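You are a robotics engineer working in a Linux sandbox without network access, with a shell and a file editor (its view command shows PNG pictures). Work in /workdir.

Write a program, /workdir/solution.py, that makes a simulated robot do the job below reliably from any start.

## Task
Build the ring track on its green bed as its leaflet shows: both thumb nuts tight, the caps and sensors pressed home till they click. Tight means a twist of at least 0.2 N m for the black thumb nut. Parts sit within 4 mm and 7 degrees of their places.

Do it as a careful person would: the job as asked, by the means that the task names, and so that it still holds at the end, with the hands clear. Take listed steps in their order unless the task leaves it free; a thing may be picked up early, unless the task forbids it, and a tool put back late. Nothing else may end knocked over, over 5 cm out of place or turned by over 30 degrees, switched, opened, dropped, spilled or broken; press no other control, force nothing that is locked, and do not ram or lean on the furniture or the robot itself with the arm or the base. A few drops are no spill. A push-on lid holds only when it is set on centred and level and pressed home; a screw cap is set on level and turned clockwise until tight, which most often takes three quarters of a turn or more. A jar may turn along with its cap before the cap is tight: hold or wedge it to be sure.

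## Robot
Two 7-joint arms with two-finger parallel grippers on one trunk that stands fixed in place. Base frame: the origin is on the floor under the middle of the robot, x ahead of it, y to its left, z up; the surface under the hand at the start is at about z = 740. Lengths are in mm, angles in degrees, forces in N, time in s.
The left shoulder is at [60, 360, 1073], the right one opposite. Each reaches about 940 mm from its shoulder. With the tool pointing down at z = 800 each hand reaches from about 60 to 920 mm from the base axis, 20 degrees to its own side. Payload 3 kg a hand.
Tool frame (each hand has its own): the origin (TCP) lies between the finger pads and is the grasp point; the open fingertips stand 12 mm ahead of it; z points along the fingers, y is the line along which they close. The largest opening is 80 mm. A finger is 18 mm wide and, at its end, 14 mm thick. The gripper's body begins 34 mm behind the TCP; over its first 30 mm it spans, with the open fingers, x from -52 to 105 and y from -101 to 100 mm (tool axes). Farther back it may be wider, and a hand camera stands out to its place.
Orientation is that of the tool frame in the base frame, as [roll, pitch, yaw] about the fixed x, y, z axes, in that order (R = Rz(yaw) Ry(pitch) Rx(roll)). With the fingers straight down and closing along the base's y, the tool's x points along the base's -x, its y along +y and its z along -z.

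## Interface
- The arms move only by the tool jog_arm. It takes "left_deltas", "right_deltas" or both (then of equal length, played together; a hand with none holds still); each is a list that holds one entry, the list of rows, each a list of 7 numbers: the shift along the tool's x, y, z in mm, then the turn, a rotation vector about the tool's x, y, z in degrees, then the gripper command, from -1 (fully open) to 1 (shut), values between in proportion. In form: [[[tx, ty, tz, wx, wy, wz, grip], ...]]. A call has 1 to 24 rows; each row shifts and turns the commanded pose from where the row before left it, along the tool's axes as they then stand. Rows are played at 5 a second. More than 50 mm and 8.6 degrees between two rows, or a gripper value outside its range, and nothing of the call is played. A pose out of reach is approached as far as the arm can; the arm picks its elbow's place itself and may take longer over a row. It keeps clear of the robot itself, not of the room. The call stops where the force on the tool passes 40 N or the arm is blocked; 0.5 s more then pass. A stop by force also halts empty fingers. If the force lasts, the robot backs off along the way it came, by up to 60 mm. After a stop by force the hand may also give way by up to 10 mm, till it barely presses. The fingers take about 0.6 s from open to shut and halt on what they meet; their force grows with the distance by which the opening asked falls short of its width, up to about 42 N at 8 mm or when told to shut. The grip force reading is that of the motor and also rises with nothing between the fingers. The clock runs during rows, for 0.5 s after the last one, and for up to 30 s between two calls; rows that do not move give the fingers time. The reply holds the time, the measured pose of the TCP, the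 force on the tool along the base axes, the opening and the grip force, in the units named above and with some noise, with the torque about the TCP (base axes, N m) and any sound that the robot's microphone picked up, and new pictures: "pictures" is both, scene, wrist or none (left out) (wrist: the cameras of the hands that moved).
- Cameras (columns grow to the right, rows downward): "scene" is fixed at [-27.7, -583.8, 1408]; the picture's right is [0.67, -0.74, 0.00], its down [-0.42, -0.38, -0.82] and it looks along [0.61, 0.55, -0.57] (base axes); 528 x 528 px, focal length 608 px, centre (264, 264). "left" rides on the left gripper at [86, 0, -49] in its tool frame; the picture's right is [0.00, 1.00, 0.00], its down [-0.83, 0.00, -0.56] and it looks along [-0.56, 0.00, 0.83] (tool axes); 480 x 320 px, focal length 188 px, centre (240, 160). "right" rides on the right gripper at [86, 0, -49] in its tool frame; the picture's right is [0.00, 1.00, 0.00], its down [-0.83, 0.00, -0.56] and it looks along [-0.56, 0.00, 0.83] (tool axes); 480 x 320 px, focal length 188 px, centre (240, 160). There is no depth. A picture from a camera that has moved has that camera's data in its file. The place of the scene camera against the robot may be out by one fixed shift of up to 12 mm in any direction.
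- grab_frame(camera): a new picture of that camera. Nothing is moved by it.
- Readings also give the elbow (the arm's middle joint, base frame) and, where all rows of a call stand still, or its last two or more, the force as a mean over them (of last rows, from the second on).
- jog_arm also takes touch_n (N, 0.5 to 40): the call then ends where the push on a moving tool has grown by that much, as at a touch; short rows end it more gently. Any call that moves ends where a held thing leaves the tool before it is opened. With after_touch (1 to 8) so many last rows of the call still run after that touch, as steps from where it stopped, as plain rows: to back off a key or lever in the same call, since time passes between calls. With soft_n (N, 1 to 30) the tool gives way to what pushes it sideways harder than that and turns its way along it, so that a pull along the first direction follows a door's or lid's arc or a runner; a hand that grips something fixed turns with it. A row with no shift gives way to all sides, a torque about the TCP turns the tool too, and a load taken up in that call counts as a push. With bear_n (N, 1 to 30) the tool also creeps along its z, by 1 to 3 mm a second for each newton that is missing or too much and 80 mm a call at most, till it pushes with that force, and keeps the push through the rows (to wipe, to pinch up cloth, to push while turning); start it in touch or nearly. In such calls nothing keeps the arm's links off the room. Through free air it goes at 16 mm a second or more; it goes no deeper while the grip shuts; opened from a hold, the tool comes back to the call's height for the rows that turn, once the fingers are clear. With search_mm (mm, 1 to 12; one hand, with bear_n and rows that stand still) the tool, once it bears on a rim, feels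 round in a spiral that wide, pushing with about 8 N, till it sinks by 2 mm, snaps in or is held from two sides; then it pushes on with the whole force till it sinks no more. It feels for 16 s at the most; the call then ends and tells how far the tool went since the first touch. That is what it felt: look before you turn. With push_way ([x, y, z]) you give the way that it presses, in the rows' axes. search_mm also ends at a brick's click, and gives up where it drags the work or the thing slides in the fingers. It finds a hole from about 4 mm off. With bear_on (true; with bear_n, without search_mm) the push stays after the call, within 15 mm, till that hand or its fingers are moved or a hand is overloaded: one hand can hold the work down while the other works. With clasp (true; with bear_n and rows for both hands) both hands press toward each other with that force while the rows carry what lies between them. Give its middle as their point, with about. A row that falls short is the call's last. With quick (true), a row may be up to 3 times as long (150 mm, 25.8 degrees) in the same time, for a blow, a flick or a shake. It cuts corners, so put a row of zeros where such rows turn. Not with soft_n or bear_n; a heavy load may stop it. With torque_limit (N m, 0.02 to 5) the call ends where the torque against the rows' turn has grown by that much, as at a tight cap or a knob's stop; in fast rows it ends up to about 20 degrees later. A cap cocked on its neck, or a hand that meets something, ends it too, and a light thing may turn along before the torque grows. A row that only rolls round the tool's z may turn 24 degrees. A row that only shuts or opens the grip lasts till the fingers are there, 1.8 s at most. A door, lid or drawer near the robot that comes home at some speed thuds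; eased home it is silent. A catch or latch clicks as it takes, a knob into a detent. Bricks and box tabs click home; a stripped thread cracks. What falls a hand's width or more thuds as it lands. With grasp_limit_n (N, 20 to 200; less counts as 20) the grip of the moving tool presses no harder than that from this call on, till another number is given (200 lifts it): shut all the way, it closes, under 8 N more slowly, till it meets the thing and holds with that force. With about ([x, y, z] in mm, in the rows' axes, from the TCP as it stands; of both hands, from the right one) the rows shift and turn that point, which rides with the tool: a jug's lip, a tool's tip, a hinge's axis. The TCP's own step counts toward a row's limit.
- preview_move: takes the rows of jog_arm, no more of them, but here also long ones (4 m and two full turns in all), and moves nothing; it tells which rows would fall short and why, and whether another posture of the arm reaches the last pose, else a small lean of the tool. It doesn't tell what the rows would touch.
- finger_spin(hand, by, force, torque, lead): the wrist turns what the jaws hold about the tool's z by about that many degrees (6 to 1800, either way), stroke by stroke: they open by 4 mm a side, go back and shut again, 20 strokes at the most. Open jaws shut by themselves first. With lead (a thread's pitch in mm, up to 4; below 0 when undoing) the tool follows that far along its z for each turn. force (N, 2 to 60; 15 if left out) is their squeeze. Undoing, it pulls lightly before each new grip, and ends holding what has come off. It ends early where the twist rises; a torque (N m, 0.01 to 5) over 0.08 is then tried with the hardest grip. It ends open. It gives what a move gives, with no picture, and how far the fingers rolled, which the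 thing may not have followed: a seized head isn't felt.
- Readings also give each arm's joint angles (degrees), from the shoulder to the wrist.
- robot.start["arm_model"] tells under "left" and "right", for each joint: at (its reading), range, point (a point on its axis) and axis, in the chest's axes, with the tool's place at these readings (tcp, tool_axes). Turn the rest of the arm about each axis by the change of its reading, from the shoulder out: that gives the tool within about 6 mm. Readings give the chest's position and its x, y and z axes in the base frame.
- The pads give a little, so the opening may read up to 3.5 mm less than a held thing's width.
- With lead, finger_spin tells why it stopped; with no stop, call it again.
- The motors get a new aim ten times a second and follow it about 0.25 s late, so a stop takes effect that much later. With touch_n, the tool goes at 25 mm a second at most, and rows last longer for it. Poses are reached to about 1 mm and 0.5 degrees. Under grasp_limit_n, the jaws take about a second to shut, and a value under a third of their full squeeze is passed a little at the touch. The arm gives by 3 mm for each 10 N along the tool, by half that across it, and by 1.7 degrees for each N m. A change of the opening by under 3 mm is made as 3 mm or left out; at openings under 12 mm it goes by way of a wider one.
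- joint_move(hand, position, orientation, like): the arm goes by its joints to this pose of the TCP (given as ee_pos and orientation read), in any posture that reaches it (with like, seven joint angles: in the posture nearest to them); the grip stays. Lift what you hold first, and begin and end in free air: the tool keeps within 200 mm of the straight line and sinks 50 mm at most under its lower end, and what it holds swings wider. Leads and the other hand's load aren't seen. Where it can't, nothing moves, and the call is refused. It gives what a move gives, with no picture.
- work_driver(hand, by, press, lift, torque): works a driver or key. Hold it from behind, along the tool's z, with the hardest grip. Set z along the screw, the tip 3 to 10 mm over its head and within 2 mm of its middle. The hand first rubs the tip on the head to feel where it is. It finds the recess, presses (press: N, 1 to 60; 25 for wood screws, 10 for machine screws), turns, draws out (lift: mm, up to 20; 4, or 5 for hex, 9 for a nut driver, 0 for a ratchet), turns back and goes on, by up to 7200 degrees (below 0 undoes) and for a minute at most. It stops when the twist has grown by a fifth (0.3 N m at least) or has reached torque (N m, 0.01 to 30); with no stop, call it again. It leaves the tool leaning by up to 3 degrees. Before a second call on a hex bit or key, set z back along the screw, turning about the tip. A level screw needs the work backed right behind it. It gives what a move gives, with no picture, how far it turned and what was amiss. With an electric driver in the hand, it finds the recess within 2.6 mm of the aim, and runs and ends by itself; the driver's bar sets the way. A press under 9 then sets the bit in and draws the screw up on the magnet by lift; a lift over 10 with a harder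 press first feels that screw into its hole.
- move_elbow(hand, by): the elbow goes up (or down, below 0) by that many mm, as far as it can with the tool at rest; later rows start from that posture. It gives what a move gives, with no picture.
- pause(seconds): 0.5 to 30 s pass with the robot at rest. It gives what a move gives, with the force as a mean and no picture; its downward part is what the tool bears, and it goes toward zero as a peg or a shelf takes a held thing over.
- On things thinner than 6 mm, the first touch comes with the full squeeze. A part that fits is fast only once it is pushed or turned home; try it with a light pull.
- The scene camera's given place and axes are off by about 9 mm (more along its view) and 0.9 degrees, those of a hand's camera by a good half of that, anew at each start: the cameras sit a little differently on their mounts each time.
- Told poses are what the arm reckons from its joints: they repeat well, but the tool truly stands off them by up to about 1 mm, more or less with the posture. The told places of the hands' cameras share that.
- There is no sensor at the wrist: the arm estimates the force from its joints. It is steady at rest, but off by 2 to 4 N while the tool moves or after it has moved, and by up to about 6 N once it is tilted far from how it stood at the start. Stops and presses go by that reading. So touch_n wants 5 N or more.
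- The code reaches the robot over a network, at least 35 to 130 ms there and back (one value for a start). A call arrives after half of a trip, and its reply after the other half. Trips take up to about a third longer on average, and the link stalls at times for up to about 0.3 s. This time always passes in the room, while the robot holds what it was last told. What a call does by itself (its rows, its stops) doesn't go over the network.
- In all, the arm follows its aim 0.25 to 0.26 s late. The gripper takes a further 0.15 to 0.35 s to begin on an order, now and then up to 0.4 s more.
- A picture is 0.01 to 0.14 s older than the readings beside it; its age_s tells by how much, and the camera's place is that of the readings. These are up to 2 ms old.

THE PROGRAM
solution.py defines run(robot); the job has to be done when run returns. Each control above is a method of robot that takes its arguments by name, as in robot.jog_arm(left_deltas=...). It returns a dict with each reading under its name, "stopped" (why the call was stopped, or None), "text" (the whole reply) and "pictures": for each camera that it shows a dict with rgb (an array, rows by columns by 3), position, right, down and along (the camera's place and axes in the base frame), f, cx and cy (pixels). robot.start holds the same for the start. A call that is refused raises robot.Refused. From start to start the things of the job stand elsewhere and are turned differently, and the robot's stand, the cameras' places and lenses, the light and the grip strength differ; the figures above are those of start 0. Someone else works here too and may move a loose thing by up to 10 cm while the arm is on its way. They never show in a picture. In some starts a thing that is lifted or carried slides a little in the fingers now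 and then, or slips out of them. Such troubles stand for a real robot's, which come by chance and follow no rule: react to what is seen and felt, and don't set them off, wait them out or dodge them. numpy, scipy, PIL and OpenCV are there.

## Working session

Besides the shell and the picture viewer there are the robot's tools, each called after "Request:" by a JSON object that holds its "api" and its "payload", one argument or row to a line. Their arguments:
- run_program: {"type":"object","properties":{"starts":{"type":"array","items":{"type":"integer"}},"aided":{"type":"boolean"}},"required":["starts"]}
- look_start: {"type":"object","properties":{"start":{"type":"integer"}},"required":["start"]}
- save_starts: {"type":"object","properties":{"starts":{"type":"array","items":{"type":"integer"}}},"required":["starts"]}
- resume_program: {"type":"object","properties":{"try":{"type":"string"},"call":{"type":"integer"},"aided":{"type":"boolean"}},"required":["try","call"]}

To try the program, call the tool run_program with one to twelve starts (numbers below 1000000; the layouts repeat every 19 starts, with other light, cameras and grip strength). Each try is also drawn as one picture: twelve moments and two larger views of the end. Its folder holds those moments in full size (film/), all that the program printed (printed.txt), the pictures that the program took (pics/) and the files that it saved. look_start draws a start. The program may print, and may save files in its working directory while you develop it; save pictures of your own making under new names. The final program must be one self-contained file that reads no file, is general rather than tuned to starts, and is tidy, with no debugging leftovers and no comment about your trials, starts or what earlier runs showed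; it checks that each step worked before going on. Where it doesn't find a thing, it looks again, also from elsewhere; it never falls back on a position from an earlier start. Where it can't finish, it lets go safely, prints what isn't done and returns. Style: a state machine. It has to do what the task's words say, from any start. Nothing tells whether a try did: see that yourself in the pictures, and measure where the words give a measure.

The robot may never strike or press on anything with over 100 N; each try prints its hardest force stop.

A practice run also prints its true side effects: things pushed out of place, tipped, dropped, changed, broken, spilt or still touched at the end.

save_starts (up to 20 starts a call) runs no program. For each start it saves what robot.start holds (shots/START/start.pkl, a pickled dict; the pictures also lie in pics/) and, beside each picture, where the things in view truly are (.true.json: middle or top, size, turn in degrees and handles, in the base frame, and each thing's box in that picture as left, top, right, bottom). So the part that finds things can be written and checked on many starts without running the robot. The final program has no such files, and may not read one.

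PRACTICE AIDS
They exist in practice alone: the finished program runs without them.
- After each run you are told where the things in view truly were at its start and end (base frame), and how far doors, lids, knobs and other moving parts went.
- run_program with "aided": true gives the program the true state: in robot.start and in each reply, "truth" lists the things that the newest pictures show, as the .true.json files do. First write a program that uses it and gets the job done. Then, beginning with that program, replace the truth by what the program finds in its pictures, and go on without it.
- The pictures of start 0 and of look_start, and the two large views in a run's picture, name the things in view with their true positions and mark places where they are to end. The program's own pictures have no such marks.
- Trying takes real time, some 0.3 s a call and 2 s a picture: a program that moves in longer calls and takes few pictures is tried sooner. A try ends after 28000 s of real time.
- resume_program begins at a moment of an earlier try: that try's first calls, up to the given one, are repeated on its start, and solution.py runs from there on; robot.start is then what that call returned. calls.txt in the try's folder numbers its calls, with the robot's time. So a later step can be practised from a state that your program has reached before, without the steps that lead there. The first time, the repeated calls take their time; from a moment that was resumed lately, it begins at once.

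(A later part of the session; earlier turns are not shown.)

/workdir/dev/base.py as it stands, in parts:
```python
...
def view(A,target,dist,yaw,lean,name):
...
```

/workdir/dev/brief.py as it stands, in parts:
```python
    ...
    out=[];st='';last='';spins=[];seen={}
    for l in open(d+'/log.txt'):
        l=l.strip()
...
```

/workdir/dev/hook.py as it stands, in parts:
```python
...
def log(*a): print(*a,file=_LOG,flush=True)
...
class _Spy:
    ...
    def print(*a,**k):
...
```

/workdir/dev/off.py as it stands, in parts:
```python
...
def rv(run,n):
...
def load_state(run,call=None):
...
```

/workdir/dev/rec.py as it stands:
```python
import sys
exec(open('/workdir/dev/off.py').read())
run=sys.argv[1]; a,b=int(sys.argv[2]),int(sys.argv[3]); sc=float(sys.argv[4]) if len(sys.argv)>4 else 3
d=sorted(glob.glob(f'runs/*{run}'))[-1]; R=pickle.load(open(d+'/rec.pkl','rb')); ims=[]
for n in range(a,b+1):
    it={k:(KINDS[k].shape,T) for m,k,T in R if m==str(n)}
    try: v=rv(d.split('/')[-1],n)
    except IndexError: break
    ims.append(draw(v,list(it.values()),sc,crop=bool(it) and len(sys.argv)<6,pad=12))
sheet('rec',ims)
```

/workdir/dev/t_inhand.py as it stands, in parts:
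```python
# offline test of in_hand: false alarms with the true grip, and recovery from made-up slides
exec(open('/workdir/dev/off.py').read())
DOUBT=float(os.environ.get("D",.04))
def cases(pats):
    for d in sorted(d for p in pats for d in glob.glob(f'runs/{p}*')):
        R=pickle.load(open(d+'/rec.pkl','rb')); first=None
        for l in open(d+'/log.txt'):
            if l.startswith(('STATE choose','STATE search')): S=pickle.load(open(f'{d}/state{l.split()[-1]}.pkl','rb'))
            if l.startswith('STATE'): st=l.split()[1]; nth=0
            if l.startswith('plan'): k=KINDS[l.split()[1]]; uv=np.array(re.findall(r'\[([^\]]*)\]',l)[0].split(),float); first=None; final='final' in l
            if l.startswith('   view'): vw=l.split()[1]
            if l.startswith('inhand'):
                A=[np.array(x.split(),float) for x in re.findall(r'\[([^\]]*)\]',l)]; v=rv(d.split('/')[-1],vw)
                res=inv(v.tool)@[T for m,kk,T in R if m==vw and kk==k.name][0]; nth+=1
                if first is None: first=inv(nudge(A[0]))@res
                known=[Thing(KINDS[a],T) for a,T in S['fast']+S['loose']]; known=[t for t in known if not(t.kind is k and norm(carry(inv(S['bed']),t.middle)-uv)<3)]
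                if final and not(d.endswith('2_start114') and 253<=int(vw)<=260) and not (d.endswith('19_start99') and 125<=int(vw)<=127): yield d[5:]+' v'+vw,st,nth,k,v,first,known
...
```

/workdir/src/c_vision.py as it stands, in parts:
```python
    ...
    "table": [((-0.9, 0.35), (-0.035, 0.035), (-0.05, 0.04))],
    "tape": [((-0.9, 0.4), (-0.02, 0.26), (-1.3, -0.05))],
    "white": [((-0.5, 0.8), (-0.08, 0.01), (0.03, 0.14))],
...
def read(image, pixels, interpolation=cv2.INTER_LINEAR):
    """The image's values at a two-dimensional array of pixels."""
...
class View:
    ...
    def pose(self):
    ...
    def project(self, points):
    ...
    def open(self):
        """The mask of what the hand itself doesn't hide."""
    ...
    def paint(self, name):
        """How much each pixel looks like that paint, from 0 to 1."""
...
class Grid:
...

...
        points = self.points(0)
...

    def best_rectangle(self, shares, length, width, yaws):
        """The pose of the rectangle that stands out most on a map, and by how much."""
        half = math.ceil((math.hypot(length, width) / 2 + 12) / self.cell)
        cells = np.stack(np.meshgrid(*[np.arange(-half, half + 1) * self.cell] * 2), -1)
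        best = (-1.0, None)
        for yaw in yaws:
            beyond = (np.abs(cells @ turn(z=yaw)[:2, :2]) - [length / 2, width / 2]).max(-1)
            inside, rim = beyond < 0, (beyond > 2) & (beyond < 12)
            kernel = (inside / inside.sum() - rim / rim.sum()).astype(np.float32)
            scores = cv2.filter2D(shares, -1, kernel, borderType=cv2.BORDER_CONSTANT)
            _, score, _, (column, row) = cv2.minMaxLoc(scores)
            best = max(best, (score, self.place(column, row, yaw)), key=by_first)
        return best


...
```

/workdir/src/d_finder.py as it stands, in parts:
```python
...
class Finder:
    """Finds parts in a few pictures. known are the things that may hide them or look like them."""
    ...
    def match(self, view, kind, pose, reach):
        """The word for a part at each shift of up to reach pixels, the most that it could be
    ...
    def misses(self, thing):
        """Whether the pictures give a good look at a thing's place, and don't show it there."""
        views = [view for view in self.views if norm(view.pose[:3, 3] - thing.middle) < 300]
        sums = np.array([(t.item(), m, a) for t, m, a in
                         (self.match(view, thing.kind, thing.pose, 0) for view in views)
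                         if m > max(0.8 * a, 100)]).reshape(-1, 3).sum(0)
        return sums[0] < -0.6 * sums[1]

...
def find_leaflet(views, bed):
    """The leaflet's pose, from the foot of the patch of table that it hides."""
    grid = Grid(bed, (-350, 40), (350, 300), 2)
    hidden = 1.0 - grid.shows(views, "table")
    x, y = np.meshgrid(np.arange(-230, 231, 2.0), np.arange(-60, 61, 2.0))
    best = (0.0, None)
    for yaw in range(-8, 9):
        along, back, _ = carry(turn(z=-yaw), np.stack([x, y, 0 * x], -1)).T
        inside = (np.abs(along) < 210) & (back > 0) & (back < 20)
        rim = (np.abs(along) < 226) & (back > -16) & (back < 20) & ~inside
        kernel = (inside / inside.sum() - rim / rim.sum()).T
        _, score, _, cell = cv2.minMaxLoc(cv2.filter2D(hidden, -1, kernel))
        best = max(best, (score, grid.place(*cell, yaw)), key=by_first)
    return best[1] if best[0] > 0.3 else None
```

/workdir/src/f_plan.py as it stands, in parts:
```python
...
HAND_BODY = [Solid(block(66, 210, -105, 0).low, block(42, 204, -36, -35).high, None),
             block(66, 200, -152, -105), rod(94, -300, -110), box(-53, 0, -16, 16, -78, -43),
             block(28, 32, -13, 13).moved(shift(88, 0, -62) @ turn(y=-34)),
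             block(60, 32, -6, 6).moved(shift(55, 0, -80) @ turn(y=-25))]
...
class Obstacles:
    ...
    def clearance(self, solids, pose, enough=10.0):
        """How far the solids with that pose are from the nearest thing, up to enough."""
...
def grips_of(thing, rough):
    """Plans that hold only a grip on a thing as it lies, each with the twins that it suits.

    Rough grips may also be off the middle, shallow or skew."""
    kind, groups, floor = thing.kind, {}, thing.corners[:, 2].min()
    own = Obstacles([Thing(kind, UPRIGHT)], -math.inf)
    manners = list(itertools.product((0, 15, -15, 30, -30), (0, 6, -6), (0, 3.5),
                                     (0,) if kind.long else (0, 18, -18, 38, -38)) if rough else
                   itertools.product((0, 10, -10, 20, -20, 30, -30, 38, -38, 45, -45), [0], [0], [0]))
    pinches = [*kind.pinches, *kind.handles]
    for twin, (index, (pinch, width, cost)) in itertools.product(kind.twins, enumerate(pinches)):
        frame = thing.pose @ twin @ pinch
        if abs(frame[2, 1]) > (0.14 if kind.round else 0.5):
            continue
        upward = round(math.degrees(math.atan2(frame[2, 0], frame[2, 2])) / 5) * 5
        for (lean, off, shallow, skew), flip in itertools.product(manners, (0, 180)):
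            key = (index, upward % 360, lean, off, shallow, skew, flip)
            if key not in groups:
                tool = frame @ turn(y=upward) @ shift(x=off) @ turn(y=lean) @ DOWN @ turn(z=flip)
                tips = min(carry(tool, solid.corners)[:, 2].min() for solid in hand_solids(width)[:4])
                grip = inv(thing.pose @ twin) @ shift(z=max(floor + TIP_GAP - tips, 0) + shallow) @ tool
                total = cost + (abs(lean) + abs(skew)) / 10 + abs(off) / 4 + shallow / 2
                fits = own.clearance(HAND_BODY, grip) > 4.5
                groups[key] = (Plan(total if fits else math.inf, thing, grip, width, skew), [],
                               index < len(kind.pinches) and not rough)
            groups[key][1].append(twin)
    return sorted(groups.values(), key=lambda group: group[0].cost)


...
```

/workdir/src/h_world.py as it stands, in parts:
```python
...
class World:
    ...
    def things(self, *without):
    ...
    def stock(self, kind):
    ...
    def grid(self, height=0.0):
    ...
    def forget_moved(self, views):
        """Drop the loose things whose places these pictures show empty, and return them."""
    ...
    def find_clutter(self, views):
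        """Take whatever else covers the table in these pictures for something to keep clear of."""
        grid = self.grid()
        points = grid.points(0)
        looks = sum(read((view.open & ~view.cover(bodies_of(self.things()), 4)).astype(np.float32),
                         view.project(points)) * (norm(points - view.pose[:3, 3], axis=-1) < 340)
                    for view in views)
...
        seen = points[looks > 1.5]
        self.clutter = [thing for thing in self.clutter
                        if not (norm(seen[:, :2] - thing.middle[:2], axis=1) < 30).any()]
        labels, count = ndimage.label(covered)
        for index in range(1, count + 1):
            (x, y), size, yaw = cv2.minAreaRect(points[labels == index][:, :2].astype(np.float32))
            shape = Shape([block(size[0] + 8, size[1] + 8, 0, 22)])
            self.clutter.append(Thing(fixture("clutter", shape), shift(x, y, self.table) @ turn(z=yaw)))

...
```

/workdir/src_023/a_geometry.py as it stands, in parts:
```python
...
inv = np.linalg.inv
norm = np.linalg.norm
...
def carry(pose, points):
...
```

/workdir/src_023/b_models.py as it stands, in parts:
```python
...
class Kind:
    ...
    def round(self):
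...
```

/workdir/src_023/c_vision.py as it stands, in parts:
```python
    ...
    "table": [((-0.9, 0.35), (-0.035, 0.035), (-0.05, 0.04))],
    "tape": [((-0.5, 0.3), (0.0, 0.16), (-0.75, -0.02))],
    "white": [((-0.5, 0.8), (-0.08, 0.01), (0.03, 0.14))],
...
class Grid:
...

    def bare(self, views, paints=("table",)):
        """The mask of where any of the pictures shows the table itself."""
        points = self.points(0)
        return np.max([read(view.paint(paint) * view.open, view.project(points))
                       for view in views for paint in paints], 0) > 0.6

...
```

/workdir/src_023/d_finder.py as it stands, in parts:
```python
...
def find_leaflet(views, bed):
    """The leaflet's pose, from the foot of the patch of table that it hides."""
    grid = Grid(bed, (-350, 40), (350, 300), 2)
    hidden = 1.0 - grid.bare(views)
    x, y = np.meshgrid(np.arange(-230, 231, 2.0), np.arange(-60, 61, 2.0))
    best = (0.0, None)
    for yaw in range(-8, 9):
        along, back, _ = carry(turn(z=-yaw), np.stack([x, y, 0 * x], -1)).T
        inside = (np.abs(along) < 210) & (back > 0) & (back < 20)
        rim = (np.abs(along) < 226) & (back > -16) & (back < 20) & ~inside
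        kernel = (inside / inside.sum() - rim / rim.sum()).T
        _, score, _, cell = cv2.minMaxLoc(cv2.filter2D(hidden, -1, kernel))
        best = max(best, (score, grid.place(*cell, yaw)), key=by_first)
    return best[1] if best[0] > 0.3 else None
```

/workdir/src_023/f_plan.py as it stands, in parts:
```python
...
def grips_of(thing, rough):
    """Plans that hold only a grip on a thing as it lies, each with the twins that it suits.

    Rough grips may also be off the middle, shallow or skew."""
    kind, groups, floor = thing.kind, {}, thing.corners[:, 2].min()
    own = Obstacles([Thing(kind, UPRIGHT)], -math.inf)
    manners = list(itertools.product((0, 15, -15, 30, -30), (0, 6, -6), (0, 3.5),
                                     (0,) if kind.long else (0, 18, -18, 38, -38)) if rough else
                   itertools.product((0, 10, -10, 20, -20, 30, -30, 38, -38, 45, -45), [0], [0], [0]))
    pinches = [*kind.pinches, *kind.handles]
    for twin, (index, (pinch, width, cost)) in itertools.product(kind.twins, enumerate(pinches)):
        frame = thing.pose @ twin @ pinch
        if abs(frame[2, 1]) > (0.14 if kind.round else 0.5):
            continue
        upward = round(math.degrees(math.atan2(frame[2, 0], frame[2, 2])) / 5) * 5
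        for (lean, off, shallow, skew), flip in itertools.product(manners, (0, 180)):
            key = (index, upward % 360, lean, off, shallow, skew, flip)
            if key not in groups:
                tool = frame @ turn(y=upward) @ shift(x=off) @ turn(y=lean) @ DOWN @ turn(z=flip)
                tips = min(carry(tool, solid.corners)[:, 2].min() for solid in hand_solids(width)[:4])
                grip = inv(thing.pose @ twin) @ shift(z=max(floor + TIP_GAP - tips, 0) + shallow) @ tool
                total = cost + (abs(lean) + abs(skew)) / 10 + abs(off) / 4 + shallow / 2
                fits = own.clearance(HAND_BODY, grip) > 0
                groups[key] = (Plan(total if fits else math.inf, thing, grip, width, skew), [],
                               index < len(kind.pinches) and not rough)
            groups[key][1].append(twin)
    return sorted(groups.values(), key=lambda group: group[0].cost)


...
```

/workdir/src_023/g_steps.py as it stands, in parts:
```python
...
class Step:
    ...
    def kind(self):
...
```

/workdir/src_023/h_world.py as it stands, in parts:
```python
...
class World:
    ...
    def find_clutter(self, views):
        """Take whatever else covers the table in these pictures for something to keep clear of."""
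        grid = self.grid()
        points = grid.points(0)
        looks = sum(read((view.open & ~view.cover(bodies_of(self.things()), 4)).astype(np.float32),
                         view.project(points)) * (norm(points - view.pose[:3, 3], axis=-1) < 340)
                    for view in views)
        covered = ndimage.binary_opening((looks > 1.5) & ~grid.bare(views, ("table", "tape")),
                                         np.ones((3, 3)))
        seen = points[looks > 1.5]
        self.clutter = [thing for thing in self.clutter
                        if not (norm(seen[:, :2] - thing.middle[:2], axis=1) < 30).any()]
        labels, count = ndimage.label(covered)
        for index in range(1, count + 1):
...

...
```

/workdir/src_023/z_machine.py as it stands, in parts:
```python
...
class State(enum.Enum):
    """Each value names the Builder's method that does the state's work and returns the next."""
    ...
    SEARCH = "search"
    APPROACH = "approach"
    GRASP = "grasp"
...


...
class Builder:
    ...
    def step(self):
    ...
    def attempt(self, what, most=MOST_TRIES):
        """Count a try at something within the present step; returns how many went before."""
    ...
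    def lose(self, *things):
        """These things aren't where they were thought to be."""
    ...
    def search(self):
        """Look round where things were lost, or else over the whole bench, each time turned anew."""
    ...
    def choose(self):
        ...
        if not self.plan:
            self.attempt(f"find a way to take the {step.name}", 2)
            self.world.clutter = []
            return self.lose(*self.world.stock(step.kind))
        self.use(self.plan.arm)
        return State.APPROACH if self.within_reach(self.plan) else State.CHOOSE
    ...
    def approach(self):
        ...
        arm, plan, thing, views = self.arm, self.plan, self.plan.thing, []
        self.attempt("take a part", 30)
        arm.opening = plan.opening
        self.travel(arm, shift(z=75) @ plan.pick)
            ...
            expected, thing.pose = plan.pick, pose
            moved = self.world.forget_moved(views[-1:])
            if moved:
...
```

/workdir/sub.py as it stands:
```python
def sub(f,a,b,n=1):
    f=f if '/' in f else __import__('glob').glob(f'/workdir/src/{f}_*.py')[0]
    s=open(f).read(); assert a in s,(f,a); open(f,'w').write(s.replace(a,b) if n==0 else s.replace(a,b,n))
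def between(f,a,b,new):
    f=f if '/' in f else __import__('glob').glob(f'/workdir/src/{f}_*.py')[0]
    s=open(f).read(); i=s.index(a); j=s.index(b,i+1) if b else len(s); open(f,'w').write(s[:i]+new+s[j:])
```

View /workdir/v/a.png

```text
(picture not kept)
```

```bash
cd /workdir && python - <<'E'
from sub import *
sub('f','own.clearance(HAND_BODY, grip) > 0','own.clearance(HAND_BODY, grip) > 4.5')
sub('h','''        covered = ndimage.binary_opening((looks > 1.5) & ~grid.bare(views, ("table", "tape")),
                                         np.ones((3, 3)))
''','''        tape = ndimage.binary_opening(grid.shows(views, "tape"), np.ones((14, 1)))
        bare = grid.shows(views, "table") | ndimage.binary_dilation(tape, np.ones((41, 3)))
        covered = ndimage.binary_opening((looks > 1.5) & ~bare, np.ones((3, 3)))
''')
between('c','    def bare(self','    def best_rectangle','''    def shows(self, views, paint):
        """The mask of where any of the pictures shows that paint."""
        points = self.points(0)
        return np.max([read(view.paint(paint) * view.open, view.project(points)) for view in views], 0) > 0.6

''')
sub('d','grid.bare(views)','grid.shows(views, "table")')
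sub('c','"tape": [((-0.5, 0.3), (0.0, 0.16), (-0.75, -0.02))]','"tape": [((-0.9, 0.4), (-0.02, 0.26), (-1.3, -0.05))]')
E
cat > /tmp/d.py <<'E'
exec(open('/workdir/dev/off.py').read())
for d in sorted(glob.glob('runs/023*')+glob.glob('runs/022*')):
    run=d[5:]; L=open(d+'/log.txt').read(); seg=L[L.rindex('STATE survey'):L.index('STATE choose')]
    V=[rv(run,n) for n in re.findall(r'view (\d+)',seg)]; call=int(re.search(r'STATE choose coil call (\d+)',L)[1])
    w,arms,steps,P=load_state(run,call); w.clutter=[]; w.find_clutter(V); uv=lambda p:carry(inv(w.bed),p).round()
    o=[]
    for l in L.split('\n'):
        if l.startswith('STATE'): st=l.split()[1]
        if l.startswith('STATE choose'): W=load_state(run,int(l.split()[-1]))[0]
        if l.startswith('   view') and st=='approach':
            v=rv(run,l.split()[1])
            for t in W.loose:
                if norm(v.pose[:3,3]-t.middle)<300:
                    tt,m,a=Finder([v],W.things(t)).match(v,t.kind,t.pose,0)
                    if m>max(.8*a,100) and tt.item()<-.5*m: o.append(f'{v.name}{t.kind.name}{tt.item()/m:.2f}')
    print(run,*[uv(t.middle)[:2] for t in w.clutter if uv(t.middle)[0]<430],*o)
E
python /tmp/d.py
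```

```text
022_start101 [ 419. -134.] [404. -68.]
022_start109 [ 420. -133.] [409. -65.] v112chute-0.94
022_start114 [ 420. -132.] [406. -66.]
022_start96 [ 419. -132.] v45sensor-0.67
023_start121 [ 419. -134.] [407. -66.] v64stop-0.72 v69nut-1.00 v69stop-0.80
023_start122 [ 421. -132.] [411. -61.]
023_start123 [ 419. -134.]
023_start124 [ 421. -134.] [411. -63.] v64chute-0.61 v69chute-0.63 v74chute-0.64 v79chute-0.65 v84chute-0.67
023_start125 [ 418. -133.] [409. -63.]
023_start126 [ 419. -134.] [410. -63.] v32stop-0.60 v71cap-1.00
023_start127 [ 420. -134.] [409. -63.]
```

```bash
cd /workdir && python - <<'E'
from sub import *
sub('d','sums[0] < -0.6 * sums[1]','sums[0] < -0.85 * sums[1]')
sub('d','''a thing's place, and don't show it there."""''','''a thing's place, and show bare table there."""''')
sub('z','''        self.attempt("take a part", 30)
''','''        wary = self.attempt("take a part", 30) % 3 < 2
''')
sub('z','moved = self.world.forget_moved(views[-1:])','moved = wary and self.world.forget_moved(views[-1:])')
sub('z','''            self.attempt(f"find a way to take the {step.name}", 2)
            self.world.clutter = []
            return self.lose(*self.world.stock(step.kind))
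''','''            if self.attempt(f"find a way to take the {step.name}", 3) != 1:
                return self.lose(*self.world.stock(step.kind))
            self.world.clutter = []
            return State.CHOOSE
''')
E
cat > dev/fits.py <<'E'
# lateral misses (base x,y) of first touches and of final seats against the aimed seat, per step
import sys,re,glob,collections,numpy as np
np.set_printoptions(suppress=True,precision=1,linewidth=220)
D=collections.defaultdict(list); arr=lambda l:[np.array(x.replace(',',' ').split(),float) for x in re.findall(r'\[([^\]]*)\]',l)]
for d in sorted(d for p in sys.argv[1:] for d in glob.glob(f'/workdir/runs/{p}*')):
    cur=None
    for l in open(d+'/log.txt'):
        if l.startswith('STATE'):
            if cur and 'end' in cur: D[cur['n']].append(cur)
            cur=dict(n=' '.join(l.split()[2:-2]),how='',run=d[-3:]) if 'insert' in l else None
        elif cur is not None:
            if l.startswith('seat'): cur['seat']=arr(l)[0]; cur['trust']=bool(np.any(arr(l)[1]))
            if 'touch_n=6' in l or 'bear_n' in l:
                A=arr(l); cur['end']=A[0]-cur['seat']; cur['F']=A[1]; cur['arm']=l.split()[2]
                if 'touch_n' in l: cur['first']=cur['end']
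                cur['how']+='S' if 'search' in l else 'b' if 'bear_n=8' in l else ''
for n,L in D.items():
    ok=[c for c in L if c['end'][2]<(9 if 'nut' in n else 3.5)]; E=np.array([c['end'] for c in ok])
    print(f'{n:13} n{len(L)} ok{len(ok)} trust{sum(c["trust"] for c in L)} bear{sum("b" in c["how"] for c in L)} mean',E.mean(0),'sd',E.std(0),*[f"| {c['run']}{c['arm']} {c['first']}>{c['end']}".replace('  ',' ') for c in L if 'S' in c['how']])
E
python dev/fits.py 019 022 023
```

```text
coil          n15 ok15 trust14 bear6 mean [ 0.2 -0.5 -0.5] sd [0.4 0.8 0.5] | t98l [ 0.5 0.6 29.5]>[-0.6 1.4 -1.7] | t99r [ 0.4 -0.7 57.2]>[ 0. -2.2 0.3] | 109r [ 0.8 -0.5 30.7]>[ 0.7 -1.1 -1.2] | 114r [ 0.2 -0.5 40. ]>[ 0.2 -0.7 -0.9] | 121r [ 0.2 -0.7 55.6]>[-0.4 -1.1 -1.2]
left spring   n13 ok13 trust13 bear4 mean [-0.1 -0.1  0.7] sd [0.6 0.3 0.8] | 114r [-0.6 -4.3 20.3]>[-0.8 -0.5 -0.2] | 124r [ 0.1 -4.7 21.2]>[-0.1 0.1 0. ]
right spring  n13 ok13 trust12 bear6 mean [-0.4  0.2  0.4] sd [0.9 0.4 0.4] | t98l [-0.4 -4.8 20.5]>[-2.8 0.6 0.7] | t99l [-1. -4.2 20.2]>[-1.8 1.  0.7] | 124r [-0.4 -3.7 19.6]>[0.4 0.4 0.1]
left weight   n13 ok13 trust13 bear0 mean [ 0.2  0.1 -0.4] sd [0.3 0.2 0.8]
right weight  n13 ok13 trust13 bear1 mean [ 0.1  0.  -0.4] sd [0.2 0.4 0.3]
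left cap      n13 ok13 trust13 bear3 mean [ 0.2  0.  -1.3] sd [0.4 0.6 1.1]
right cap     n13 ok13 trust12 bear3 mean [ 0.1  0.2 -1.2] sd [0.3 0.5 1. ]
carrier       n13 ok13 trust11 bear0 mean [ 0.2 -0.1 -0.2] sd [0.4 0.4 0.4]
chute         n13 ok13 trust0 bear0 mean [ 0.3 -0.2  0.3] sd [0.3 0.2 0.5]
rail          n13 ok13 trust11 bear0 mean [ 0.4 -0.2 -0.1] sd [0.3 0.4 0.4]
left nut      n15 ok14 trust15 bear1 mean [-0.  -0.1  7.6] sd [0.3 0.3 0.3] | 114r [ 1.1 1.2 18.2]>[ 1.8 1.6 18. ]
right nut     n13 ok13 trust13 bear0 mean [0.3 0.  7.6] sd [0.4 0.2 0.4]
stop          n15 ok13 trust9 bear4 mean [0.2 0.  0.3] sd [0.3 0.5 0.5] | 114r [ 0. -0.4 11.5]>[-0.1 -1.4 0.5] | 123r [ 0.2 0.2 11.8]>[4.9 3.8 7.2] | 126r [ 0.3 0.5 11.2]>[2.8 2.7 6.8]
left sensor   n15 ok15 trust13 bear7 mean [ 0.7  2.1 -1.3] sd [0.8 1.7 3.4] | 122l [0.1 0. 3.9]>[0. 2.4 0.9] | 123l [0.5 0.1 4. ]>[ 2.5 5. -0.7] | 126r [ 0.2 -0.2 4.3]>[ 0.5 4.5 -0.2]
right sensor  n12 ok12 trust9 bear4 mean [ 0.5 -0.9 -0.2] sd [0.4 0.9 1.5]
```

```bash
cd /workdir && for d in runs/019* runs/022* runs/023*; do echo -n "${d: -3} "; awk '/^STATE/{st=$2} /^plan/{k=$2} k=="spring" && /^follow/{printf "%s",$0} k=="spring"&&st=="carry"&&/^inhand/{sub(/.*err/," ERR");printf "%s |",$0}' $d/log.txt | sed -E 's/follow spring ([0-9.]+) \[ *([-0-9.]+) +([-0-9.]+) +([-0-9.]+) +([-0-9.]+)[^]]*\]/ \1:y\3,r\5/g; s/  +/ /g'; echo; done; python dev/rec.py 019_start99 60 62 4
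```

```text
t98  0.63:y-0.3,r0.2 0.67:y-0.6,r-0.3 ERR [ 2. 1. -1.] | 0.62:y0.3,r0.1 0.63:y-0.9,r0. ERR [1. 0. 0.] |
t99  0.72:y-0.7,r0.2 0.75:y-0.6,r-0.2 ERR [ 3. -0. -1.] | 0.76:y-1.,r0.2 0.77:y-0.6,r-0.1 ERR [ 3. -1. -1.] |
101  0.52:y0.4,r0.2 0.66:y-0.3,r-0. ERR [-0. 0. 0.] | 0.74:y-0.1,r-0. 0.75:y-0.3,r0. ERR [1. 0. 0.] |
109  0.65:y-0.2,r-0. 0.69:y0.1,r0. ERR [-1. -1. -1.] | 0.70:y0.2,r-0.1 0.73:y-0.5,r-0.1 ERR [ 0. -0. -1.] |
114  0.65:y-0.5,r0.1 0.68:y-0.9,r-0.4 ERR [ 2. -2. 0.] | 0.75:y-0.7,r0.1 0.74:y-0.9,r-0. ERR [ 1. -1. 0.] |
t96  0.69:y0.3,r-0.1 0.68:y0.4,r-0.1 0.71:y-3.3,r-0.4 ERR [ 3. 1. -1.] | 0.67:y-1.,r0.2 0.76:y-0.1,r0.1 ERR [ 1. 1. -0.] |
121  0.67:y3.1,r0.3 0.73:y-3.7,r-0.4 ERR [ 1. 1. -1.] | 0.78:y-0.9,r-0.1 0.76:y-0.1,r-0.1 ERR [ 0. 1. -0.] |
122  0.63:y-0.5,r0.1 0.65:y-0.2,r-0.1 ERR [ 0. -0. -1.] | 0.61:y-0.2,r-0. 0.71:y-0.3,r-0.3 ERR [ 2. -0. -1.] |
123  0.73:y-0.1,r0. 0.64:y-0.7,r-0.2 ERR [ 1. -0. 0.] | 0.65:y-1.2,r0. 0.70:y-0.2,r-0.1 ERR [ 1. -0. -0.] |
124  0.53:y-1.4,r-0.2 0.66:y-0.,r-0.1 ERR [ 1. 0. -0.] | 0.64:y-0.4,r0. 0.67:y-0.1,r-0.1 ERR [ 1. -0. -1.] |
125  0.60:y-0.4,r0.1 0.69:y-0.5,r0. ERR [ 1. -0. -1.] | 0.62:y-0.7,r0.1 0.67:y-0.3,r0. ERR [ 1. -0. -0.] |
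126  0.69:y-0.5,r0.1 0.73:y-0.4,r0.1 ERR [ 1. 0. -1.] | 0.75:y-0.6,r0. 0.73:y-0.4,r0.1 ERR [ 1. 0. -1.] |
127  0.63:y3.4,r0.4 0.62:y-0.5,r-0.1 ERR [-3. -1. -2.] | 0.59:y0.1,r-0.1 0.66:y-0.4,r-0.1 ERR [ 1. 0. -1.] |
```

View /workdir/v/rec.png

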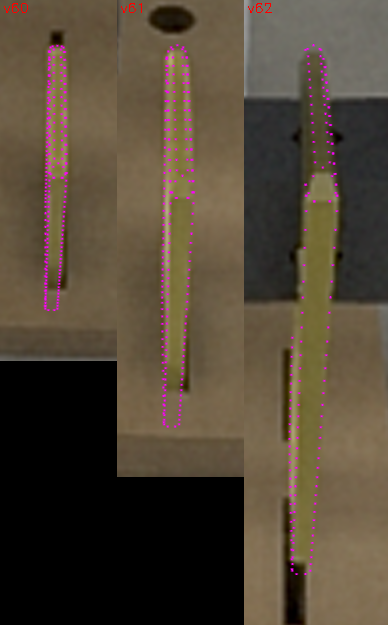

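```bash
cd /workdir && ls && wc -l src/*.py && ./bd && python dev/lint.py
```

```text
bd
build.py
dev
lg
pics
resume.txt
runs
sheet.py
shots
show.py
solution.py
src
src_016
src_023
start0
sub.py
tr.py
v
  193 src/a_geometry.py
  167 src/b_models.py
  296 src/c_vision.py
  245 src/d_finder.py
  173 src/e_arm.py
  219 src/f_plan.py
   51 src/g_steps.py
  123 src/h_world.py
  122 src/i_planner.py
  484 src/z_machine.py
 2073 total
2176 lines
lines>110: [862, 1556, 2025]
```

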